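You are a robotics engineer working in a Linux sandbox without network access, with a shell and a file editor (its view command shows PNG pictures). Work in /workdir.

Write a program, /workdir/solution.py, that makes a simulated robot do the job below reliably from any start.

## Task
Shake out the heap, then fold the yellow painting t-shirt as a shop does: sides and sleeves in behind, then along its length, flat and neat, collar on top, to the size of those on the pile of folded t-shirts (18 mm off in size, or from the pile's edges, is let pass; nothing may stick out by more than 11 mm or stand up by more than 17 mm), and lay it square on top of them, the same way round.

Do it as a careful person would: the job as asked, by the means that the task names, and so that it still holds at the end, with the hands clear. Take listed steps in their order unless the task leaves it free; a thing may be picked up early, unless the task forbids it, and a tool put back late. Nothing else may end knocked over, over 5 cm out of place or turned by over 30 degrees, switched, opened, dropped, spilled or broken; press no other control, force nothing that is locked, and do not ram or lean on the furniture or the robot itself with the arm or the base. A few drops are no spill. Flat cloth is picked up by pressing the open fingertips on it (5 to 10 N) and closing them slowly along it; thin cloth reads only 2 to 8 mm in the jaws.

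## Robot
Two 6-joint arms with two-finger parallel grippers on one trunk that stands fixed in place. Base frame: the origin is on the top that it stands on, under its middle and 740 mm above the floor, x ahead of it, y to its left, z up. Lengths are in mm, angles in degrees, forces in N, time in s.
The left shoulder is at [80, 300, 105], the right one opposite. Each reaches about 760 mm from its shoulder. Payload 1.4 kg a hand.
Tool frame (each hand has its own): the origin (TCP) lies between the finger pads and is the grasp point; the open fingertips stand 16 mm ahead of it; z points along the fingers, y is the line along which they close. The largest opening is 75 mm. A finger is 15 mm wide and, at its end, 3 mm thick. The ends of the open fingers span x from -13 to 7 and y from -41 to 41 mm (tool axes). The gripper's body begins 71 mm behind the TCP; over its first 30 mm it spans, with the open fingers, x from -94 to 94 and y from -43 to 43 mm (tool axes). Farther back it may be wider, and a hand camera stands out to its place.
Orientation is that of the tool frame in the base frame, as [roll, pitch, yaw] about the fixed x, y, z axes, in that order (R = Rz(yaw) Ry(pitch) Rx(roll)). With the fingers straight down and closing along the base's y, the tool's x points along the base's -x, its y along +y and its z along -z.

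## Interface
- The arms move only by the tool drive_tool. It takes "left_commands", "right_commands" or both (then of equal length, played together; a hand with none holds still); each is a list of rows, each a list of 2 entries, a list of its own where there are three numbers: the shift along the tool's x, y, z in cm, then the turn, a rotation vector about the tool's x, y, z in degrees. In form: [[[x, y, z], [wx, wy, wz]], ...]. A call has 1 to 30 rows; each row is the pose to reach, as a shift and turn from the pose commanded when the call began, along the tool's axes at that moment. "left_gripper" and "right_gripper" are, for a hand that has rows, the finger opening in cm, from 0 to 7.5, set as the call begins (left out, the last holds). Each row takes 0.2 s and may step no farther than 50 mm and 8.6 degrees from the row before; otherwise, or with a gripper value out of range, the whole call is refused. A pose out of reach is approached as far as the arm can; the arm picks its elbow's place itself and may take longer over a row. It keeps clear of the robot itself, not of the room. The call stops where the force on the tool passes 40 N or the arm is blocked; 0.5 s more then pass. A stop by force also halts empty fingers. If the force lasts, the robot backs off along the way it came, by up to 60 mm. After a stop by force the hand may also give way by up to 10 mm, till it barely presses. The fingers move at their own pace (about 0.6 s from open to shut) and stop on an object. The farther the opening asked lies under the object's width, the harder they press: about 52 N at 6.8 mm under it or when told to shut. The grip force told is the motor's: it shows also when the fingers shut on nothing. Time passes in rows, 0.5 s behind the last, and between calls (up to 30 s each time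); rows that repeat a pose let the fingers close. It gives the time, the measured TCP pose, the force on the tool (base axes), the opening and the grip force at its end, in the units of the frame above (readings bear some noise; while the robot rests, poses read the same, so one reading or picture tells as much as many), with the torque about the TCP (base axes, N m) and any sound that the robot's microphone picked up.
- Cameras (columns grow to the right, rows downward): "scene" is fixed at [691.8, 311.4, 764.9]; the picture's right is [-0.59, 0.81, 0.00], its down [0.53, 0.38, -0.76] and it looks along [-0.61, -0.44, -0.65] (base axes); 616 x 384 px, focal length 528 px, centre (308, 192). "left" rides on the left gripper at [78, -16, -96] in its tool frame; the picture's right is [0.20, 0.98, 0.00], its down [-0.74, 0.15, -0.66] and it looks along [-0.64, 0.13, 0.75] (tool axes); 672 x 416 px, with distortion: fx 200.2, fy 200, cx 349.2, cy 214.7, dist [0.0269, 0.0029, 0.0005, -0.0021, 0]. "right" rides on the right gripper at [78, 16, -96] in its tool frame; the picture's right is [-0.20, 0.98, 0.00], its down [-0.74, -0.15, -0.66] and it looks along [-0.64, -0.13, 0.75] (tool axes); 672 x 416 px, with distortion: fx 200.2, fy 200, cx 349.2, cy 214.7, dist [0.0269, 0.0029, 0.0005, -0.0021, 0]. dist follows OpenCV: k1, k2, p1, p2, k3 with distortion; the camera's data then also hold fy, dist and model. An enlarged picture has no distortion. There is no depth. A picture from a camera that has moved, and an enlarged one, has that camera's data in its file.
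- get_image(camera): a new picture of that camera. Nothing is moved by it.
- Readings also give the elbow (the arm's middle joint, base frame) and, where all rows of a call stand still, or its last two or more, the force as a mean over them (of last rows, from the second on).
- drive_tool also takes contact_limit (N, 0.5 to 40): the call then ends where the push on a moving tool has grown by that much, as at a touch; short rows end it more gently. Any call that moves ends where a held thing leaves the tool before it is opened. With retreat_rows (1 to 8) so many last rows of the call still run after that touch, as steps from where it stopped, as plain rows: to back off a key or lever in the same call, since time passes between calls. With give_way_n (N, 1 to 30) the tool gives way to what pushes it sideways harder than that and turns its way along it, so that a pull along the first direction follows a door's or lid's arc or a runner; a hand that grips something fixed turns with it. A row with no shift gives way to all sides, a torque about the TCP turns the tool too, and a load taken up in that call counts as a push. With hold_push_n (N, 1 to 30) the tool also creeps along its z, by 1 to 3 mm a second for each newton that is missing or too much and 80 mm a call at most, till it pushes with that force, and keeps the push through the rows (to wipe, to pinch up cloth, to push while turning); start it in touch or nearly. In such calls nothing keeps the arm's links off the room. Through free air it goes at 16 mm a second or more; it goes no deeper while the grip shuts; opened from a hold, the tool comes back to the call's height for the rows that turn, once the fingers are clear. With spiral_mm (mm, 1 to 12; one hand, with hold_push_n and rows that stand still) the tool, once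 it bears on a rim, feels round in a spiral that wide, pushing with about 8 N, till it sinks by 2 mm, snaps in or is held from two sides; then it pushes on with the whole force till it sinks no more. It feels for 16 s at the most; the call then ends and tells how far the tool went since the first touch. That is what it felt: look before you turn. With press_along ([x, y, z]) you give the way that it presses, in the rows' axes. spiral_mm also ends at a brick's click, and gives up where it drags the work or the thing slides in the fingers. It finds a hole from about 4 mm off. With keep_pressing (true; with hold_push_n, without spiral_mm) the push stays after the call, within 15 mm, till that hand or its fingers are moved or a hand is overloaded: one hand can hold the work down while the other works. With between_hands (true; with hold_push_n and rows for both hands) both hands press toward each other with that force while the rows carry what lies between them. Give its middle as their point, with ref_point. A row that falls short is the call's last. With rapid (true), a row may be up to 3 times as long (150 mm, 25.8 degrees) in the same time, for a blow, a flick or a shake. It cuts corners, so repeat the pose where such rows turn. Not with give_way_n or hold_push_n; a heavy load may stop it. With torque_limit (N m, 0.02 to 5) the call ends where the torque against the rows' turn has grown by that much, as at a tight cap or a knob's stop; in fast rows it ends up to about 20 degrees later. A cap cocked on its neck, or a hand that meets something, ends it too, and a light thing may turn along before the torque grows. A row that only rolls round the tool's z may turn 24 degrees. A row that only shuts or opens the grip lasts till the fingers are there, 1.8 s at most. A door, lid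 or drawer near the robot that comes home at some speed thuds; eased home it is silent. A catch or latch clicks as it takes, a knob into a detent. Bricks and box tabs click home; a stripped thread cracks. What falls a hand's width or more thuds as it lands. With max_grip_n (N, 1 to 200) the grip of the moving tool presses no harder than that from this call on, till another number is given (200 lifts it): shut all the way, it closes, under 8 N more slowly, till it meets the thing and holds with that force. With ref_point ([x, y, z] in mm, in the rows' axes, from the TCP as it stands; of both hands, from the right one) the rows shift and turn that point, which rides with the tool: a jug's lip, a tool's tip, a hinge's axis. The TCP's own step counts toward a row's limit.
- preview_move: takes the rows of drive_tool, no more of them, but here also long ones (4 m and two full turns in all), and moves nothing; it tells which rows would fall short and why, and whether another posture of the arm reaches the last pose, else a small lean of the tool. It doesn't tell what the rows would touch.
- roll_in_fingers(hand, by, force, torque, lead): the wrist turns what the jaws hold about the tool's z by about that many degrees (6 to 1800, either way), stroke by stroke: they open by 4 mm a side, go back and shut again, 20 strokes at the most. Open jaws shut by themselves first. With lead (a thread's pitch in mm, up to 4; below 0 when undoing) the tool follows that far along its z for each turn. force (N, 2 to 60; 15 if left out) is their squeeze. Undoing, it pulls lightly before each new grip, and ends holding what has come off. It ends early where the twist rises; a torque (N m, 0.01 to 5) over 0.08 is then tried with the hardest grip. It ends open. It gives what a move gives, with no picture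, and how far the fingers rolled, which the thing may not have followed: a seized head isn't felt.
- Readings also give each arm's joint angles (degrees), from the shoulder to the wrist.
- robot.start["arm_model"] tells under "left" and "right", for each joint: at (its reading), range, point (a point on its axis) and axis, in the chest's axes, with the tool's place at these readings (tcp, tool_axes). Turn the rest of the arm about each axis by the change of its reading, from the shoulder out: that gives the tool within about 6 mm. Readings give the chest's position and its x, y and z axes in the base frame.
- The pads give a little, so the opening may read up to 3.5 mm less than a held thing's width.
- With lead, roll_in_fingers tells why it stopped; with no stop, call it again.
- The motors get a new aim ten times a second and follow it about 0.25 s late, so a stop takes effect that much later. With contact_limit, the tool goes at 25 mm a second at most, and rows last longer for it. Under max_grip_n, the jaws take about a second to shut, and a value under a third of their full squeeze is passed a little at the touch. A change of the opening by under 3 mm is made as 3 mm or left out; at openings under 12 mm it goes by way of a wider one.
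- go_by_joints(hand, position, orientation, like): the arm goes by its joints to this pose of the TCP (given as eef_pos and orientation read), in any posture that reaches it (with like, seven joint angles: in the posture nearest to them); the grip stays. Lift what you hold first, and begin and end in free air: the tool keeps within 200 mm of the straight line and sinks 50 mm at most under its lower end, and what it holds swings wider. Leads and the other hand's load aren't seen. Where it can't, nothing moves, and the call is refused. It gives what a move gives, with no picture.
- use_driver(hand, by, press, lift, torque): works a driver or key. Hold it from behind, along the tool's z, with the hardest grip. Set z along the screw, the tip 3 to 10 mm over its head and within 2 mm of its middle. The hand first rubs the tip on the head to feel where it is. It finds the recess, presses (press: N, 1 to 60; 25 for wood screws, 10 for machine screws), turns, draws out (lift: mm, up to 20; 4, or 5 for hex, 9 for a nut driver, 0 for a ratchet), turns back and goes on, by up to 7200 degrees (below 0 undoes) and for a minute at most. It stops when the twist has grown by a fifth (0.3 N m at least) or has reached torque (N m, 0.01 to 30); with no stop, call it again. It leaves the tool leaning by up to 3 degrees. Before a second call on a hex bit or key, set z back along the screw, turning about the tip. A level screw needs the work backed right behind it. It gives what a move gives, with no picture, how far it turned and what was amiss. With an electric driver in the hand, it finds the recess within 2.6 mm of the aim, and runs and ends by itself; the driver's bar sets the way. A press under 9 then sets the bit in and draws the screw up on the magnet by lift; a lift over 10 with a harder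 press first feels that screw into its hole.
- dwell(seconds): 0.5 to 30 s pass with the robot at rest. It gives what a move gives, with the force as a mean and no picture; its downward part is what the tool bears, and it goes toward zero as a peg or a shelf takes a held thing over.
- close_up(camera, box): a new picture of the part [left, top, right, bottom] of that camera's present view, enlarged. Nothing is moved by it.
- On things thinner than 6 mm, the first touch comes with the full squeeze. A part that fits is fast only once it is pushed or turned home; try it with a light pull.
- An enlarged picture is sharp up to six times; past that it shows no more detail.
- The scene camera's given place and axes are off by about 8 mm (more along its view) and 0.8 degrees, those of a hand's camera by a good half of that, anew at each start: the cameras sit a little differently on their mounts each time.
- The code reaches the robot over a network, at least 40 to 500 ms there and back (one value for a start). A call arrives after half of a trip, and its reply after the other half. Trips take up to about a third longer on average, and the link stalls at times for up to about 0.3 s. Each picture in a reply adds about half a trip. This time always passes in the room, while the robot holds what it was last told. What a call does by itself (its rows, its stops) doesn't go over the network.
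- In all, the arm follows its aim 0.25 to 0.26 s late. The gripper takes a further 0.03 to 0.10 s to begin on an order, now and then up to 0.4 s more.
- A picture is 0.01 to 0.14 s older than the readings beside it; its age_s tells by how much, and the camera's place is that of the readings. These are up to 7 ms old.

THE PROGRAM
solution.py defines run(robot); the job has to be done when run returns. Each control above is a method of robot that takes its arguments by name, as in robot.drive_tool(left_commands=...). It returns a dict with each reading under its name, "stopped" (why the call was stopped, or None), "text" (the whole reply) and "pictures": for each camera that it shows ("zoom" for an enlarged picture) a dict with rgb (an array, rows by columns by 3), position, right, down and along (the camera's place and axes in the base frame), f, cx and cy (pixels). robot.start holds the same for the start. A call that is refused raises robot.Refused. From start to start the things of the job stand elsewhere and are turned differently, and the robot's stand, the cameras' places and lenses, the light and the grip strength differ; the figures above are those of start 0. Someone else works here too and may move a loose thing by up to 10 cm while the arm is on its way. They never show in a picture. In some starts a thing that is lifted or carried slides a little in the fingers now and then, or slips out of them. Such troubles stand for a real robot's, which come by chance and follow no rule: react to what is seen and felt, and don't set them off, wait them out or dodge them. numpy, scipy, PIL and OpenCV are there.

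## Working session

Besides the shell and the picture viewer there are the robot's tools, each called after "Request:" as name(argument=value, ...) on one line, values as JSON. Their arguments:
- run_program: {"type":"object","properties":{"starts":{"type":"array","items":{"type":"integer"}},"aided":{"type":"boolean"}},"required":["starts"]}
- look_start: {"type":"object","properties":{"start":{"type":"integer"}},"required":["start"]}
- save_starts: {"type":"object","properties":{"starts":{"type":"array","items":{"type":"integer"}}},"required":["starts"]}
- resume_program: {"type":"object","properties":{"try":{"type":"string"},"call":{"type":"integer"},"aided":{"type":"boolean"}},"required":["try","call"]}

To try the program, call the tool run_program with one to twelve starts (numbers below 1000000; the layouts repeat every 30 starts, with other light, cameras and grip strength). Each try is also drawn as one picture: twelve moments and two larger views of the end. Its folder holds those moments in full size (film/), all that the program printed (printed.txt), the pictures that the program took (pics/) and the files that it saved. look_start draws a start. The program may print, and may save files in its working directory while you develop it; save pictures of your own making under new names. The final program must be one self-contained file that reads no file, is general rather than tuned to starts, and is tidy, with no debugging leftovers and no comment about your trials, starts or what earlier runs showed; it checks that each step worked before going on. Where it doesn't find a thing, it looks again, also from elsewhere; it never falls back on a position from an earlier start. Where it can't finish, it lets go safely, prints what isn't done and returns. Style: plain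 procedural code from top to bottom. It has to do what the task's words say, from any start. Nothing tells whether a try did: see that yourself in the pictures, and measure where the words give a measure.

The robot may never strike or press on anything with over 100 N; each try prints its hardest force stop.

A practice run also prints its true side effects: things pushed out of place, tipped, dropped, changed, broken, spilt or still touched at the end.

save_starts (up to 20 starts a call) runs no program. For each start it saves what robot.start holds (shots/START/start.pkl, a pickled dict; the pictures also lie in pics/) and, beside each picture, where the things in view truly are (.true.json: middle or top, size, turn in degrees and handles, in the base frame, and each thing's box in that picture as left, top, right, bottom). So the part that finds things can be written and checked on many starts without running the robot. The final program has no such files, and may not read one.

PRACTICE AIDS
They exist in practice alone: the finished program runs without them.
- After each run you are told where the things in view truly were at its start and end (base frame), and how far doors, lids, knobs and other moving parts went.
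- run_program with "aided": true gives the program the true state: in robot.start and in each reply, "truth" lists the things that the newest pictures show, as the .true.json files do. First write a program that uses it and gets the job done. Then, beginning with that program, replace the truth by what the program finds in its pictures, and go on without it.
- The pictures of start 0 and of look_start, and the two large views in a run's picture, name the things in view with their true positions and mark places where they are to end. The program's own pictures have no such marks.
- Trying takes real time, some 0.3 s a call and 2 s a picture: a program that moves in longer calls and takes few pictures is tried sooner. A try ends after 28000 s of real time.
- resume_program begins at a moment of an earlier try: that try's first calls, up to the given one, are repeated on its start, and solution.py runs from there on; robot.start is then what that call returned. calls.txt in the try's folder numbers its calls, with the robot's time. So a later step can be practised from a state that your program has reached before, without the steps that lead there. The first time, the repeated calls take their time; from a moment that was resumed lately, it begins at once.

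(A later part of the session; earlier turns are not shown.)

```bash
cd /workdir; wc -l tools/lib*.py tools/dev.py; cat tools/lib1.py tools/lib2.py
```

```text
  123 tools/lib0.py
  256 tools/lib1.py
  230 tools/lib2.py
  265 tools/lib3.py
   80 tools/lib4.py
  100 tools/lib5.py
  146 tools/lib6.py
  456 tools/lib7.py
  100 tools/dev.py
 1756 total
import numpy as np
import cv2
from scipy.ndimage import gaussian_filter1d, maximum_filter1d
from scipy.spatial.transform import Rotation as Rot

HANDS = ("left", "right")
JOINTS = [0, 1, 3, 4, 5, 6]
TIP = 16
PILE_TOP = 41
TIME_LIMIT = 1500
TIME_LIMIT = 350  #dev
S = {}


def unit(v):
    return np.asarray(v, float) / max(np.linalg.norm(v), 1e-9)


def heading(v):
    return np.degrees(np.arctan2(v[1], v[0]))


def way(angle):
    return np.array([np.cos(np.radians(angle)), np.sin(np.radians(angle))])


def turn(axis, angle):
    k = np.array([[0, -axis[2], axis[1]], [axis[2], 0, -axis[0]], [-axis[1], axis[0], 0]])
    return np.eye(3) + np.sin(angle) * k + (1 - np.cos(angle)) * k @ k


def rotvec(R):
    return Rot.from_matrix(R).as_rotvec()


def fk(h, q):
    m = S["arm"][h]
    R, t, axes, points = np.eye(3), np.zeros(3), [], []
    for k in range(6):
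        axes.append(R @ m["axis"][k])
        points.append(R @ m["point"][k] + t)
        Q = turn(m["axis"][k], np.radians(q[k] - m["at"][k]))
        t = t + R @ (m["point"][k] - Q @ m["point"][k])
        R = R @ Q
    return R @ m["tcp"] + t, R @ m["tool"], np.array(axes), np.array(points)


def link_angles(m, p, R):
    """Closed-form angles of the six links for tool poses (any leading shape), and how far the arm is stretched."""
    wrist = p + R @ m["wrist"] - m["point"][0] * [1, 1, 0]
    az = np.arctan2(wrist[..., 1], wrist[..., 0])
    out = np.stack([np.cos(az), np.sin(az), 0 * az], -1)
    side = np.cross([0, 0, 1], out)
    hinge = np.cross(R[..., 2], side)
    hinge = hinge / np.maximum(np.linalg.norm(hinge, axis=-1, keepdims=True), 1e-9)
    link = np.cross(side, hinge)
    fore, upper, short = m["lengths"]
    r = np.sum((wrist - short * link) * out, -1) - m["shoulder"]
    z = (wrist - short * link)[..., 2] - m["point"][1][2]
    d = np.hypot(r, z)
    a2 = np.arctan2(r, z) - np.arccos(np.clip((upper ** 2 + d * d - fore ** 2) / (2 * upper * d), -1, 1))
    a3 = np.arccos(np.clip((d * d - upper ** 2 - fore ** 2) / (2 * upper * fore), -1, 1))
    a4 = np.pi / 2 - np.arctan2(link[..., 2], np.sum(link * out, -1)) - a2 - a3
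    a5 = np.arcsin(np.sum(R[..., 2] * side, -1))
    a6 = np.arctan2(np.sum(hinge * R[..., 1], -1), -np.sum(hinge * R[..., 0], -1))
    return np.degrees(np.stack([az, a2, a3, a4, a5, a6], -1)), d / (upper + fore)


def ik(h, p, R):
    """Joint angles for tool poses, and their least margin to the joints' limits in degrees."""
    m = S["arm"][h]
    angles, stretch = link_angles(m, p, R)
    q = m["at"] + m["sign"] * ((angles - m["angles"] + 180) % 360 - 180)
    margin = np.minimum(q - m["range"][:, 0], m["range"][:, 1] - q).min(-1)
    return q, np.minimum(margin, (0.999 - stretch) * 400)


def base_az(h, p):
    return heading(p[:2] - S["arm"][h]["point"][0][:2])


def base_distance(h, p):
    return np.linalg.norm(p[:2] - S["arm"][h]["point"][0][:2])


def ori(yaw, tilt=0, roll=0):
    """Fingers down, leaning by tilt toward yaw; with no roll the jaws close across that direction."""
    return Rot.from_euler("ZYZ", [yaw, 180 - tilt, roll], degrees=True).as_matrix()


def within_reach(h, p, R, margin=5):
    """The orientation nearest to R, leaned outward from the shoulder, that the arm can take at p."""
    az = np.radians(base_az(h, p))
    leans = Rot.from_rotvec(np.radians(np.arange(0, 131))[:, None] * [np.sin(az), -np.cos(az), 0]).as_matrix() @ R
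    margins = ik(h, p, leans)[1]
    return leans[np.argmax(margins >= min(margin, margins.max()))]


def pose(h):
    r = S["last"]
    return np.array(r[h + "_eef_pos"], float), Rot.from_euler("xyz", r[h + "_orientation"], degrees=True).as_matrix()


def joints(h):
    return np.array(S["last"][h + "_joint angles"], float)[JOINTS]


def drive(paths, grip=None, **options):
    """Plays the lists of poses, hand -> poses; tells whether they ran to their end."""
    tag = options.pop("tag", "")  #dev
    n = max(len(v) for v in paths.values())
    paths = {h: list(v) + [v[-1]] * (n - len(v)) for h, v in paths.items()}
    for first in range(0, n, 30):
        args = {}
        for h, poses in paths.items():
            p0, R0 = S["cmd"][h]
            args[h + "_commands"] = [[(R0.T @ (p - p0) / 10).tolist(), np.degrees(rotvec(R0.T @ R)).tolist()] for p, R in poses[first:first + 30]]
            if grip is not None:
                args[h + "_gripper"] = grip / 10
        S["last"] = S["robot"].drive_tool(**args, **options)
        for h, poses in paths.items():
            S["cmd"][h] = poses[first:first + 30][-1]
        show(tag)  #dev
        cut_short = S["last"]["stopped"] or "out of reach" in S["last"]["text"]
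        if cut_short:
            settle(paths)
            return False
    return True


def settle(hands):
    for h in hands:
        S["cmd"][h] = pose(h)


def follow(curves, step=40, swing=7.5, hold=0, samples=40, **options):
    """Moves the hands together along curves s -> pose, in the fewest rows that keep to step and swing."""
    grid = np.linspace(0, 1, samples + 1)
    dense = {h: [c(s) for s in grid] for h, c in curves.items()}
    cost = np.full(samples, 1e-6)
    for poses in dense.values():
        p, R = np.array([a[0] for a in poses]), Rot.from_matrix([a[1] for a in poses])
        cost = np.maximum.reduce([cost, np.linalg.norm(np.diff(p, axis=0), axis=1) / step, np.degrees((R[:-1].inv() * R[1:]).magnitude()) / swing])
    total = np.r_[0, np.cumsum(cost)]
    n = int(np.ceil(total[-1]))
    at = np.interp(np.minimum(np.arange(1, n + 1 + hold), n) * total[-1] / n, total, np.arange(samples + 1))
    first = np.minimum(at.astype(int), samples - 1)
    return drive({h: [between(d[i], d[i + 1], a - i) for i, a in zip(first, at)] for h, d in dense.items()}, **options)


def between(a, b, s):
    return a[0] + s * (b[0] - a[0]), a[1] @ Rot.from_rotvec(s * rotvec(a[1].T @ b[1])).as_matrix()


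def aim(h, p, R):
    """The pose to command so that the fingertips are truly at p, turned as near to R as the arm allows."""
    p = np.asarray(p, float)
    error = tool_error(h, ik(h, p - TIP * R[:, 2], within_reach(h, p - TIP * R[:, 2], R))[0])
    p = p - TIP * (error @ within_reach(h, p - TIP * R[:, 2], error.T @ R))[:, 2]
    return p, within_reach(h, p, error.T @ R)


def fingertips(h):
    p, R = pose(h)
    return p + TIP * (tool_error(h, joints(h)) @ R)[:, 2]


def hull_spheres(h, q):
    p, R, _, points = fk(h, q)
    hand = np.array([[0, 0, 0, 22], [0, 0, -45, 35], [50, 0, -90, 46], [0, 0, -95, 46], [-50, 0, -90, 46], [-44, 0, -150, 48], [85, 0, -100, 35]], float)
    links = [np.r_[a + s * (b - a), 48] for a, b in ((points[1], points[2]), (points[2], points[3])) for s in (0.25, 0.5, 0.75, 1)]
    return np.vstack([np.c_[p + hand[:, :3] @ R.T, hand[:, 3]], links, np.r_[p + R @ S["arm"][h]["wrist"], 50]])


def clearance(q):
    a, b = (hull_spheres(h, q[h]) for h in HANDS)
    return (np.linalg.norm(a[:, None, :3] - b[:, :3], axis=2) - a[:, None, 3] - b[:, 3]).min()


def move(*stations, **options):
    """Straight pieces through stations, each a dict hand -> (place of the fingertips, orientation)."""
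    def curve(h):
        poses = [S["cmd"][h]] + [aim(h, *station[h]) for station in stations]

        def at(s):
            i = min(int(s * len(stations)), len(stations) - 1)
            p, R = between(poses[i], poses[i + 1], s * len(stations) - i)
            return p, within_reach(h, p, R, 3) if s > 0 else R
        return at
    return follow({h: curve(h) for h in stations[0]}, samples=8 * len(stations), **options)


def step_through(*stations, **options):
    """Like move, but with a row of its own for each station, so that close stations are taken slowly."""
    paths = {h: [S["cmd"][h]] for h in stations[0]}
    for station in stations:
        goals = {h: aim(h, *goal) for h, goal in station.items()}
        n = int(1 + max(max(np.linalg.norm(p - paths[h][-1][0]) / 48, np.linalg.norm(rotvec(R.T @ paths[h][-1][1])) / 0.145)
                        for h, (p, R) in goals.items()))
        for h, goal in goals.items():
            paths[h] += [between(paths[h][-1], goal, (k + 1) / n) for k in range(n)]
    return drive({h: path[1:] for h, path in paths.items()}, **options)


def joint_line(h, q1):
    start, q0 = S["cmd"][h], joints(h)
    p0, R0 = fk(h, q0)[:2]
    dp, w = start[0] - p0, rotvec(R0.T @ start[1])

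    def curve(s):
        p, R = fk(h, q0 + s * (np.asarray(q1) - q0))[:2]
        return p + (1 - s) * dp, R @ Rot.from_rotvec((1 - s) * w).as_matrix()
    return curve


def resync(hands):
    """In free air a hand rests near its command; a wide gap means that the command was lost track of."""
    settle([h for h in hands if np.linalg.norm(S["cmd"][h][0] - pose(h)[0]) > 7 or np.linalg.norm(rotvec(S["cmd"][h][1].T @ pose(h)[1])) > 0.035])


def make_up_for_drift(hands):
    """The soft joints leave a hand some millimetres beside its command; the commands that follow allow for that."""
    for h in hands:
        S["cmd"][h] = (S["cmd"][h][0] + [0.7, 0.7, 0] * (pose(h)[0] - S["cmd"][h][0]), S["cmd"][h][1])


def swing_to(goals, step=70, swing=16, **options):
    resync(goals)
    curves = {h: joint_line(h, ik(h, *aim(h, *g))[0] if len(g) == 2 else g) for h, g in goals.items()}
    return follow(curves, step=step, swing=swing, rapid=True, **options)


def still(hands, n=1, **options):
    return drive({h: [S["cmd"][h]] * n for h in hands}, **options)


def begin(robot):
    S.update(robot=robot, last=robot.start, arm={}, held={}, misses=0, polished=0, disagreement=([], []))
    dev_begin(robot)  #dev
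    chest = np.array([0, 0, round(robot.start["chest position"][2])])
    for h in HANDS:
        m = robot.start["arm_model"][h]
        axis = np.array(m["axis"], float)[JOINTS]
        S["arm"][h] = dict(at=np.array(m["at"], float)[JOINTS], range=np.array(m["range"], float)[JOINTS],
                           axis=axis / np.linalg.norm(axis, axis=1)[:, None], point=np.array(m["point"], float)[JOINTS] + chest,
                           tcp=np.array(m["tcp"], float) + chest, tool=Rot.from_matrix(np.array(m["tool_axes"]).T).as_matrix())
        m = S["arm"][h]
        point, axis = m["point"], m["axis"]
        wrist = point[5] + axis[5] * ((point[4] - point[5]) @ axis[5])
        m["wrist"] = m["tool"].T @ (wrist - m["tcp"])
        m["shoulder"] = np.linalg.norm((point[1] - point[0])[:2])
        m["lengths"] = np.linalg.norm([point[3] - point[2], point[2] - point[1], wrist - point[3]], axis=1)
        m["angles"] = link_angles(m, m["tcp"], m["tool"])[0]
        m["sign"] = np.sign([axis[0][2], 1, 1, 1, axis[4] @ np.cross(m["tool"][:, 2], axis[1]), axis[5] @ m["tool"][:, 2]])
    S["cmd"] = {h: pose(h) for h in HANDS}
    S["offsets"] = {h: np.zeros(6) for h in HANDS}


# ---------------------------------------------------------------- cameras

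FINGERS = {"left": [(283, 172), (295, 172), (298, 300), (300, 325), (385, 325), (394, 190), (414, 190), (520, 340), (520, 416), (135, 416), (135, 300)],
           "right": [(280, 196), (298, 196), (312, 315), (395, 315), (392, 176), (408, 176), (528, 290), (528, 416), (174, 416), (174, 345)]}
OVERVIEW = {"left": np.array([-1., -8, 66, 81, 47, 99]), "right": np.array([0., -5, 67, 83, 51, 95])}
CLOSE = {"left": np.array([6., -7, 82, 82, 60, 98]), "right": np.array([-12., -12, 88, 82, 54, 89])}
LEFTWARD = dict(OVERVIEW, left=np.array([-76., -11, 87, 82, 65, 104]))
SPREAD = np.radians([1.0, 3, 3, 3.5, 0.4, 0.4])
X0, Y0, CELL, SHAPE = 680, 660, 2.0, (370, 570)


def pixel_rays(pic, uv):
    K = np.array([[pic["f"], 0, pic["cx"]], [0, pic.get("fy", pic["f"]), pic["cy"]], [0, 0, 1]])
    xy = cv2.undistortPoints(np.asarray(uv, float).reshape(-1, 1, 2) + 0.5, K, np.asarray(pic.get("dist", np.zeros(5)), float)).reshape(-1, 2)
    d = np.c_[xy, np.ones(len(xy))] @ pic["axes"].T
    return d / np.linalg.norm(d, axis=1)[:, None]


def project(pic, points):
    d = (points - pic["position"]) @ pic["axes"]
    z = np.maximum(d[..., 2], 1e-3)
    x, y = np.clip(d[..., 0] / z, -9, 9), np.clip(d[..., 1] / z, -9, 9)
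    k = pic.get("dist", np.zeros(5))
    r2 = x * x + y * y
    g = 1 + k[0] * r2 + k[1] * r2 * r2
    u = pic["cx"] - 0.5 + pic["f"] * (x * g + 2 * k[2] * x * y + k[3] * (r2 + 2 * x * x))
    v = pic["cy"] - 0.5 + pic.get("fy", pic["f"]) * (y * g + k[2] * (r2 + 2 * y * y) + 2 * k[3] * x * y)
    return u.astype(np.float32), v.astype(np.float32)


def finger_mask(h):
    return cv2.dilate(cv2.fillPoly(np.zeros((416, 672), np.uint8), [np.array(FINGERS[h])], 1), disc(4)) > 0


def edge_planes(pic):
    grey = cv2.cvtColor(pic["rgb"], cv2.COLOR_RGB2GRAY)
    found = cv2.createLineSegmentDetector(cv2.LSD_REFINE_STD, 0.8, 0.8, 1.2).detect((255 * (grey / 255) ** 0.6).astype(np.uint8))[0]
    ends = np.zeros((0, 4)) if found is None else found.reshape(-1, 4)
    rgb = pic["rgb"].astype(float)
    skip = cv2.dilate((pic["blocked"] | is_yellow(rgb) | is_red(rgb)).astype(np.uint8), np.ones((9, 9), np.uint8))
    u, v = np.clip((ends[:, :2] + ends[:, 2:]) / 2, 0, [grey.shape[1] - 1, grey.shape[0] - 1]).astype(int).T
    ends = ends[(np.linalg.norm(ends[:, :2] - ends[:, 2:], axis=1) > 18) & (skip[v, u] == 0)]
    if not len(ends):
        return np.zeros((0, 3)), np.zeros(0)
    normals = np.cross(pixel_rays(pic, ends[:, :2]), pixel_rays(pic, ends[:, 2:]))
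    size = np.linalg.norm(normals, axis=1)
    return normals / size[:, None], size


def error_axes(h, q):
    p, R, axes, points = fk(h, q)
    sag = axes[1] * np.radians(0.003) * (np.linalg.norm((p - points[0])[:2]) - 400)
    return np.c_[axes[0], axes[1], axes[4], R[:, 2], R[:, 0], R[:, 1]], sag


def square_up(views, x, spread, rounds=12):
    for k in range(rounds):
        H, g, score = np.diag(spread ** -2.0), -x / spread ** 2, 0
        for normals, size, basis, fixed in views:
            m = normals @ Rot.from_rotvec(basis @ x + fixed).as_matrix().T
            nearest = np.abs(m).argmin(1)
            r = m[np.arange(len(m)), nearest]
            sigma = (0.002 + 0.0012 / size) * (1 + 3 * 0.6 ** k)
            w = 1 / sigma ** 2 / (1 + (r / sigma / 2) ** 2) ** 2
            J = np.cross(m, np.eye(3)[nearest]) @ basis
            H, g = H + J.T @ (J * w[:, None]), g - J.T @ (w * r)
            score += np.sum(np.minimum(size, 0.5) * np.exp(-(r / 0.012) ** 2))
        x = x + np.linalg.solve(H, g)
    return x, score - 0.03 * np.sum((x / spread) ** 2)


def calibrate(h):
    views = S["edges"][h]
    grid = np.radians(np.arange(-9, 9.1, 1.0))
    tries = np.zeros((len(grid) ** 3, 6))
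    tries[:, 1:4] = np.stack(np.meshgrid(grid, grid, grid), -1).reshape(-1, 3)
    score = 0
    for normals, size, basis, fixed in views:
        R = Rot.from_rotvec(tries @ basis.T + fixed).as_matrix()
        r = np.abs(R @ normals.T).min(1)
        score = score + np.exp(-(r / 0.018) ** 2) @ np.minimum(size, 0.5)
    S["offsets"][h] = max((square_up(views, tries[i], SPREAD) for i in np.argsort(-score)[:8]), key=lambda t: t[1])[0]


def tool_error(h, q):
    basis, sag = error_axes(h, q)
    return Rot.from_rotvec(basis[:, :4] @ S["offsets"][h][:4] + sag).as_matrix()


def prepare(cam, pic):
    pic = dict(pic, cam=cam, position=np.array(pic["position"], float))
    pic["axes"] = Rot.from_matrix(np.array([pic["right"], pic["down"], pic["along"]]).T).as_matrix()
    pic["blocked"] = finger_mask(cam) if cam in HANDS and "dist" in pic else np.zeros(pic["rgb"].shape[:2], bool)
    return pic


def note_edges(h, pic=None):
    pic = prepare(h, pic or S["robot"].get_image(camera=h)["pictures"][h])
    S["edges"][h].append(edge_planes(pic) + error_axes(h, joints(h)))
    return pic


def correct(h, pic, refine=True):
    basis, sag = error_axes(h, joints(h))
    w = basis @ S["offsets"][h] + sag
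    if refine:
        w = w + square_up([edge_planes(pic) + (np.eye(3), w)], np.zeros(3), np.radians([0.3] * 3), 6)[0]
    R, tcp = Rot.from_rotvec(w).as_matrix(), pose(h)[0]
    return dict(pic, axes=R @ pic["axes"], position=tcp + R @ (pic["position"] - tcp))


def photo(h):
    r = S["robot"].get_image(camera=h)
    if r.get("truth"): S["last"]["truth"] = r["truth"]  #dev
    return correct(h, prepare(h, r["pictures"][h]))


def is_yellow(rgb):
    r, g, b = np.moveaxis(rgb + 3.0, -1, 0)
    return (b < 0.52 * g) & (g > 0.6 * r) & (g < 0.98 * r) & (g > 25)


def is_red(rgb):
    r, g, b = np.moveaxis(rgb + 3.0, -1, 0)
    return (g < 0.58 * r) & (b < 0.58 * r) & (b > 0.55 * g) & (r > 60)


def cells(z=0):
    x, y = np.meshgrid(X0 - CELL * np.arange(SHAPE[0]), Y0 - CELL * np.arange(SHAPE[1]), indexing="ij")
    return np.stack([x, y, np.full(SHAPE, float(z))], -1)


def to_cell(p):
    p = np.asarray(p, float)
    return np.stack([(Y0 - p[..., 1]) / CELL, (X0 - p[..., 0]) / CELL], -1)


def from_cell(c):
    c = np.asarray(c, float)
    return np.stack([X0 - CELL * c[..., 1], Y0 - CELL * c[..., 0]], -1)


def plan_view(pic, z=3):
    u, v = project(pic, cells(z))
    free = (~pic["blocked"]).astype(np.uint8)
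    free[:4], free[-2:], free[:, :2], free[:, -2:] = 0, 0, 0, 0
    return cv2.remap(pic["rgb"], u, v, cv2.INTER_LINEAR), cv2.remap(free, u, v, cv2.INTER_NEAREST) > 0


def merge(pics, z=3):
    """Plan picture and the shirt's outline: what every camera that sees a spot takes for the shirt."""
    yes, no, colour, weight = np.zeros(SHAPE, bool), np.zeros(SHAPE, bool), 0, 0
    for pic in pics:
        rgb, free = plan_view(pic, z)
        own = fill(is_yellow(rgb.astype(float)) & free)
        yes, no = yes | own, no | (free & ~own)
        colour, weight = colour + rgb * free[..., None].astype(float), weight + free[..., None]
    mask = cv2.morphologyEx((yes & ~no).astype(np.uint8), cv2.MORPH_CLOSE, disc(4))
    return (colour / np.maximum(weight, 1)).astype(np.uint8), fill(mask)


def disc(r):
    return cv2.getStructuringElement(cv2.MORPH_ELLIPSE, (2 * r + 1, 2 * r + 1))


def fill(mask):
    """The largest blob, with its holes filled."""
    outlines = cv2.findContours(mask.astype(np.uint8), cv2.RETR_EXTERNAL, cv2.CHAIN_APPROX_NONE)[0]
    return cv2.drawContours(np.zeros(mask.shape, np.uint8), sorted(outlines, key=cv2.contourArea)[-1:], -1, 1, -1) > 0


def outline(mask):
    return from_cell(max(cv2.findContours(mask.astype(np.uint8), cv2.RETR_EXTERNAL, cv2.CHAIN_APPROX_NONE)[0], key=len)[:, 0])


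def compare_cameras(pics, z):
    """Notes by how much the two hand cameras disagree, along x and along y, about the edges of a spread-out shirt."""
    views = [plan_view(pic, z) for pic in pics]
    left, right = (fill(is_yellow(rgb.astype(float)) & free) for rgb, free in views)
    if area(left & right) < 85000:
        return
    in_both = cv2.erode(np.uint8(views[0][1] & views[1][1]), disc(10)) > 0
    gap = CELL * (cv2.distanceTransform(np.uint8(~right), cv2.DIST_L2, 5) - cv2.distanceTransform(np.uint8(right), cv2.DIST_L2, 5))
    edge = even(outline(left), 3)
    at = tuple(np.int32(np.round(to_cell(edge))).T[::-1])
    facing = np.array([way(heading(step) - 90) for step in np.roll(edge, -3, 0) - np.roll(edge, 3, 0)])
    for k in (0, 1):
        low, high = (gap[at][in_both[at] & (edge[:, 0] < 545) & (s * facing[:, k] > 0.93)] for s in (-1, 1))
        if min(len(low), len(high)) > 20:
            S["disagreement"][k].append((np.median(low) - np.median(high)) / 2)


def look(poses=OVERVIEW, z=3):
    """Takes both hands up and clear, and gives the plan picture at height z with the shirt's outline."""
    for attempt in range(4):
        arrived = swing_to(poses, grip=75, hold=1, tag="look")
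        if arrived and all(np.abs(joints(h) - poses[h]).max() < 4 for h in HANDS):
            break
        if not arrived:
            for h in HANDS:
                p, R = fk(h, [0, 10, 65, 70, 90, 0])[:2]
                angles = Rot.from_matrix(R).as_euler("xyz", degrees=True)
                S["last"] = S["robot"].go_by_joints(hand=h, position=p.tolist(), orientation=angles.tolist())
                show("home")  #dev
            settle(HANDS)
    pics = [photo(h) for h in HANDS]
    if poses is OVERVIEW:
        compare_cameras(pics, max(z, 7))
    shift = np.array([np.median(values[-5:] or [0]) / 2 for values in S["disagreement"]] + [0])
    pics = [dict(pic, position=pic["position"] + s * shift) for pic, s in zip(pics, (1, -1))]
    log("REG", 2 * shift[:2].round(1), [np.round(v[-3:]).tolist() for v in S["disagreement"]])  #dev
    dev_look(pics, z)  #dev
    return merge(pics, z)


def set_up_cameras():
    S["edges"] = {h: [] for h in HANDS}
    for h in HANDS:
        note_edges(h, S["robot"].start["pictures"][h])
    pic, (p, R) = prepare("left", S["robot"].start["pictures"]["left"]), pose("left")
    S["mount"] = dict(pic, position=R.T @ (pic["position"] - p), axes=R.T @ pic["axes"])
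    for q in [{h: np.array([0., 0, 65, 70, 90, roll]) for h in HANDS} for roll in (-80, 0)] + [OVERVIEW]:
        swing_to(q, hold=1, tag="calib")
        for h in HANDS:
            note_edges(h)
    for h in HANDS:
        calibrate(h)
        log("offsets", h, np.degrees(S["offsets"][h]).round(1))  #dev
```

```bash
cd /workdir; cat tools/lib3.py tools/lib4.py
```

```text
# ---------------------------------------------------------------- handling the cloth

def camera_clear(h, p, yaw):
    """The turn nearest to yaw at which the hand's camera stays off the arm's own shoulder."""
    az, r = base_az(h, p), base_distance(h, p)
    least = np.degrees(np.arccos(np.clip((r * r + 78 ** 2 - 106 ** 2) / (2 * 78 * r), -1, 1)))
    return az + np.copysign(np.clip(abs(yaw - az), least, 104), yaw - az)


def hand_yaw(h, p, jaw, later=0):
    """Of the two turns of the hand that close the jaws along jaw, the one that leaves the wrist most room."""
    az = base_az(h, p) - later / 2
    return az + (jaw - 90 - az + 90) % 180 - 90


def upright(h, p, yaw):
    return ori(camera_clear(h, p, yaw))


def leaning(yaw, lean):
    """The hand turned by yaw, its fingers pointing down and, by as many degrees as lean is long, along lean."""
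    return Rot.from_rotvec([lean[1], -lean[0], 0], degrees=True).as_matrix() @ ori(yaw)


def easy_lean(h, p, yaw, lean):
    """As much of the lean as the arm can give at p without strain."""
    for share in (1, 0.8, 0.6, 0.4, 0.2):
        R = leaning(yaw, share * lean)
        q, margin = ik(h, p - TIP * R[:, 2], within_reach(h, p - TIP * R[:, 2], R))
        if margin > 4 and q[1] > -55 and abs(q[0]) < 95 and q[2] < 160:
            return R
    return ori(yaw)


def holds(h):
    return 0.9 < S["last"][h + "_opening"] < 30


def support(p):
    """The height of what lies under that place: the pile or the table."""
    return PILE_TOP * np.all(np.abs(in_frame(p, S["pile"])) < S["pile"][2] + 15)


def press_on(targets, z, width):
    """Comes down from above and presses the open fingertips on the cloth; targets are hand -> (place, orientation)."""
    def at(height):
        return {h: (np.r_[p, support(p) + z + height], R) for h, (p, R) in targets.items()}
    if not swing_to(at(75), grip=width, hold=1, tag="over"):
        return False
    make_up_for_drift(targets)
    step_through(at(32), at(12), at(5), at(-1), tag="press")
    return True


def pinch(targets, z=0, width=36):
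    """Pinches the cloth and tells which hands hold it."""
    if not press_on(targets, z, width):
        return []
    still(targets, 1, grip=0, max_grip_n=45, tag="shut")
    return [h for h in targets if holds(h)]


def true_turn(h):
    return tool_error(h, joints(h)) @ S["cmd"][h][1]


def lift_off(hands):
    move({h: (fingertips(h) + [0, 0, 70], true_turn(h)) for h in hands}, step=45, tag="off")


def let_go(hands, width=36):
    still(hands, 1, grip=width, tag="open")
    lift_off(hands)


def stand_aside(h):
    q = np.array([-25., 0, 65, 70, 90, 0])
    if np.abs(joints(h) - q).max() > 5:
        swing_to({h: q}, grip=75, tag="aside")


def other(h):
    return HANDS[h == "left"]


def slide(h, p, shift, z=2, jaw=0):
    """Presses one hand on the cloth and slides it along."""
    R = upright(h, p + shift, hand_yaw(h, p + shift, jaw))
    if press_on({h: (p, R)}, z + 1, 24):
        z += support(p)
        move({h: (np.r_[p + shift, z], R)}, step=20, hold=1, tag="slide")
        step_through({h: (np.r_[p + shift, z + 15], R)}, {h: (np.r_[p + shift, z + 78], R)}, tag="off")


def shake(hands, stroke):
    def curve(h, p0, R0):
        def at(s):
            p = p0 + np.array(stroke) * np.sin(2 * np.pi * s) ** 2
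            return p, within_reach(h, p, R0, 3)
        return at
    follow({h: curve(h, *S["cmd"][h]) for h in hands}, step=np.linalg.norm(stroke) / 1.95, swing=22, rapid=True, tag="shake")


def lag():
    """How far the taut cloth keeps the hands from going apart as told."""
    return sum(s * (S["cmd"][h][0] - pose(h)[0])[1] for h, s in zip(HANDS, (1, -1)))


def swivel_of(grips):
    return (90 - heading(grips["left"][0] - grips["right"][0]) + 180) % 360 - 180


def spread_out(grips, hem_chance, by="corners"):
    """Lifts the shirt by two places, draws it taut, shakes it and drags it out on the table; tells how it was laid.

    Held by the hem it is laid "in", toward the robot, else "out", away from it. Held by its top it is laid
    gently, so that the hem doesn't roll under."""
    swivel = swivel_of(grips)
    yaws = {h: hand_yaw(h, p, jaw, swivel) for h, (p, jaw) in grips.items()}
    got = pinch({h: (p, upright(h, p, yaws[h])) for h, (p, jaw) in grips.items()})
    half, y, lay = np.linalg.norm(grips["left"][0] - grips["right"][0]) / 2 - 10, -25, "out"
    yaws = {h: np.clip(yaws[h] + swivel, *limits) for h, limits in zip(HANDS, ((-90, 45), (-45, 90)))}

    def nearest(z):
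        return max(115, 60 + np.sqrt(max((140 + z / 6) ** 2 - (300 - abs(y) - half) ** 2, 0)))

    def pair(x, z):
        places = {h: np.array([max(x, nearest(z)), y + s * half, z]) for h, s in zip(HANDS, (1, -1))}
        return {h: (p, upright(h, p, yaws[h])) for h, p in places.items()}

    def both():
        return all(holds(h) for h in HANDS)
    if got:
        move({h: (np.r_[grips[h][0], 60], true_turn(h)) for h in HANDS}, step=45, tag="lift")
    if not both() and hem_chance > 0.3 and S["misses"] < 2:
        S["misses"] += 1
        if got:
            move({h: (np.r_[grips[h][0], 12], true_turn(h)) for h in HANDS}, step=45, tag="back")
        let_go(HANDS)
        return "missed"
    S["misses"] = 0
    if both():
        move(pair(340, 200), pair(380, 380), step=48, swing=8.2, tag="up")
    while both() and lag() < 12 and half < 250:
        half = min(half + (20 if hem_chance > 0.3 and half < 180 else 28), 265)
        move(pair(380, 380), hold=1, tag="stretch")
    if both():
        half -= max(lag() - 8, 0) / 2
        lay = "in" if half < 200 and hem_chance > (0.15 if 145 < half < 182 else 0.5) else "out"
        if lay == "in":
            y = np.clip(S["pile_edge"] - 270, -70, -15)
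        else:
            y = max(min(0, min(S["pile_edge"] - 45, 105 if by == "side" else 999) - half), half - 360)
        log("half", round(half), lay, round(y))  #dev
        move(pair(380, 505 if lay == "in" or half < 140 else 440), step=48, swing=8.2, tag="high")
        shake(HANDS, (-110, 0, -20))
    if lay == "in":
        x = nearest(8)
        path = [(570, 490), (570, 330), (440, 150), (x + 130, 85), (x + 35, 50)]
        ending = [(x + 52, 10), (x + 52, 8), (x + 25, 8), (x, 8)]
    else:
        drop = np.interp(half, [120, 160], [500, 375])
        x = max(nearest(drop), 220)
        gently = [(x, max(drop, 430))] + [(x + s * (500 - x), t * drop) for s, t in ((0, 1), (0.45, 0.72), (0.8, 0.36))]
        path = (gently if by == "top" else [(220, 420), (220, 330), (350, 150)]) + [(485, 22)]
        ending = [(502, 8)]
    if both():
        move(*[pair(*station) for station in path], step=48, swing=8.2, tag="lay")
    if both():
        half -= max(lag() - 6, 0) / 2
        step_through(*[pair(*station) for station in ending], tag="down")
    got = [h for h in HANDS if holds(h)]
    if len(got) == 1:
        hang_out(got[0])
        return "one"
    S["held"] = {h: fingertips(h)[:2] for h in got}
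    let_go(HANDS)
    return lay if got else "dropped"


def hang_out(h):
    """Lifts the shirt by one place, shakes it and drags it out across the table."""
    side = 1 if h == "left" else -1
    stand_aside(other(h))

    def at(y, z, yaw):
        return {h: (np.array([320, y, z]), ori(-side * yaw))}
    move(at(-60, 300, 50), at(-60 - 130 * side, 510, 50), step=48, swing=8.2, tag="up")
    shake([h], (0, 110 * side, -20))
    end = min(-60 + 220 * side, S["pile_edge"] - 70)
    move(at(-60 - 150 * side, 400, 50), at(-60 + 10 * side, 150, 40), at(end, 10, 20), step=48, swing=8.2, tag="lay")
    S["held"] = {h: np.array([320, end])}
    let_go([h])


def grip_at(mask, p, inset, across=True):
    """Where and how to pinch the shirt at the part of its outline nearest to p: (place, direction of the jaws)."""
    points, edge = mask_points(mask), outline(mask)
    p = edge[np.argmin(np.linalg.norm(edge - p, axis=1))]
    near = points[np.linalg.norm(points - p, axis=1) < 50]
    d = unit(near.mean(0) - p)
    narrow = len(near) * CELL ** 2 < 1500
    return p + (inset + 5 * narrow) * d, heading(d) + 90 * (narrow or not across)


def can_pinch(h, p, yaw):
    """The joint angles for a pinch at p, or None where the hand can't pinch there."""
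    tcp, R = aim(h, np.r_[p, 0], upright(h, p, yaw))
    q, margin = ik(h, tcp, R)
    return q if margin >= 3 and R[2, 2] < -0.82 and 100 < p[0] < 535 and base_distance(h, p) > 128 else None


def room_for(grips):
    """Tells whether both hands reach their grips and keep clear of each other on the way."""
    swivel = swivel_of(grips)
    q = {h: can_pinch(h, p, hand_yaw(h, p, jaw, swivel)) for h, (p, jaw) in grips.items()}
    if abs(swivel) > 115 or any(v is None for v in q.values()):
        return False
    return all(clearance({h: OVERVIEW[h] + s * (q[h] - OVERVIEW[h]) for h in HANDS}) > 62 for s in (1, 0.9, 0.75, 0.5))


def two_grips(mask, left, right, shift=0):
    """Grips near two places of the outline that the hands can take together once the shirt has been shifted."""
    for inset in (20 + 7 * S["misses"], 37):
        for across in ((True, True), (True, False), (False, True), (False, False)):
            grips = {}
            for h, corner, a in zip(HANDS, (left, right), across):
                p, jaw = grip_at(mask, corner, inset, a)
                grips[h] = (p + shift, jaw if base_distance(h, p + shift) < 510 else base_az(h, p + shift) + 90)
            if room_for(grips):
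                return grips
    return None


def seen_from_edge(mask, left, right):
    """The frame of the line between two corners, its second axis pointing into the shirt, and the outline in that frame."""
    middle, across = (left + right) / 2, unit(left - right)
    inward = way(heading(across) + 90)
    inward *= np.sign((mask_points(mask).mean(0) - middle) @ inward)
    return (middle, across, inward), in_frame(even(outline(mask), 2), (middle, np.array([across, inward])))


def like_hem(mask, a, b):
    """Tells whether the outline between two corners is straight, square at its ends and as wide as the hem."""
    u, v = seen_from_edge(mask, a, b)[1]
    edge = np.array([v[np.abs(u - at) < 4].min(initial=999) for at in np.linspace(-140, 140, 9)])
    sides = np.array([[side_at(u, v, s, at, 4) for s in (1, -1)] for at in (30, 50, 70)])
    return max(np.ptp(edge), abs(edge.mean()), np.ptp(sides, axis=0).max()) < 16.5 and np.all(np.abs(sides.sum(1) - 335) < 31)


def hem_grips(mask, left, right):
    """Shallow grips across a straight edge between two corners, so that no flap is left to roll under."""
    (middle, across, inward), (u, v) = seen_from_edge(mask, left, right)
    sides = [(s * u > 110) & (s * u < 215) & (v > 15) & (v < 45) for s in (1, -1)]
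    if not all(side.any() for side in sides):
        return None
    at = np.linspace(np.median(u[sides[0]]) - 20, np.median(u[sides[1]]) + 20, 9)
    edge = np.array([v[np.abs(u - a) < 4].min(initial=999) for a in at])
    if np.ptp(edge) > 28 or abs(edge.mean()) > 30 or not 255 < np.ptp(at) < 335:
        return None
    bite = 9 + 7 * S["misses"]
    grips = {h: (middle + at[k] * across + (edge[k] + bite) * inward, heading(inward)) for h, k in zip(HANDS, (0, -1))}
    return grips if room_for(grips) and all(base_distance(h, p) < 540 for h, (p, jaw) in grips.items()) else None


# ---------------------------------------------------------------- reading the shirt's outline

def even(edge, step=4.0):
    """The outline in even steps, anticlockwise as seen from above."""
    if np.sum(edge[:, 0] * np.roll(edge[:, 1], -1) - edge[:, 1] * np.roll(edge[:, 0], -1)) < 0:
        edge = edge[::-1]
    edge = gaussian_filter1d(edge, 1.5, axis=0, mode="wrap")
    loop = np.vstack([edge, edge[:1]])
    s = np.r_[0, np.cumsum(np.linalg.norm(np.diff(loop, axis=0), axis=1))]
    at = np.arange(0, s[-1] - step / 2, step)
    return np.c_[np.interp(at, s, loop[:, 0]), np.interp(at, s, loop[:, 1])]


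def corner_indices(edge, span=9, least=32):
    before, after = edge - np.roll(edge, span, 0), np.roll(edge, -span, 0) - edge
    bend = (heading(after.T) - heading(before.T) + 180) % 360 - 180
    return np.flatnonzero((bend > least) & (bend >= maximum_filter1d(bend, 13, mode="wrap")))


def mask_points(mask):
    return from_cell(np.argwhere(mask)[:, ::-1])


def area(mask):
    return mask.sum() * CELL ** 2


def in_frame(points, frame):
    """Places as (across, along) from a frame's origin; a frame begins with its origin and its two axes."""
    return np.moveaxis((points[..., :2] - frame[0]) @ frame[1].T, -1, 0)


def axes_along(angle):
    return np.array([way(angle + 90), way(angle)])


def paint_area(rgb, mask):
    """How much of the blue and green paint on the shirt's front is in view, in square millimetres."""
    inner = cv2.erode(mask.astype(np.uint8), disc(8)) > 0
    r, g, b = np.moveaxis(rgb + 3.0, -1, 0)
    return np.sum(inner & (g / r > np.median((g / r)[mask]) + 0.16)) * CELL ** 2


def shirt_frame(mask, a, b):
    """The middle of the hem, the axes across and along the body, and the body's half width."""
    edge, origin = even(outline(mask)), (a + b) / 2
    axes = np.array([way(heading(a - b)), way(heading(b - a) + 90)])
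    for _ in range(3):
        u, v = axes @ (edge - origin).T
        sides = [(s * u > 60) & (v > 45) & (v < 230) for s in (1, -1)]
        if min(side.sum() for side in sides) < 15:
            return None
        lines = np.array([np.polyfit(v[side], u[side], 1) for side in sides])
        slope, offset = lines.mean(0)
        origin = origin + offset * axes[0] + np.median(v[(np.abs(u - offset) < 80) & (v < 120)]) * axes[1]
        axes = axes_along(heading(axes[1] + slope * axes[0]))
    return origin, axes, np.polyval(lines[0] - lines[1], 140) / 2


def fit_box(mask):
    """The middle of a roughly square-cornered outline, its axes across and along, and its half sizes."""
    edge = even(outline(mask), 2)
    centre, _, angle = cv2.minAreaRect(edge.astype(np.float32))
    centre, angle = np.array(centre), (angle + 45) % 90 - 45
    for _ in range(3):
        axes = axes_along(angle)
        u, v = in_frame(edge, (centre, axes))
        between_ends = np.abs(v) < 0.35 * np.ptp(v)
        (slope, left), (other_slope, right) = (np.polyfit(v[k], u[k], 1) for k in (between_ends & (s * u > 0.25 * np.ptp(u)) for s in (1, -1)))
        near, far = np.percentile(v[np.abs(u) < 0.35 * np.ptp(u)], [10, 85])
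        centre = centre + np.array([left + right, near + far]) / 2 @ axes
        angle += np.degrees(slope + other_slope) / 2
    return centre, axes_along(angle), np.array([left - right, far - near]) / 2 + CELL / 2


def side_at(u, v, side, at, reach=6):
    """How far out the outline lies on one side (1 left, -1 right) about that place along the shirt."""
    return (side * u[np.abs(v - at) < reach]).max(initial=0)
```

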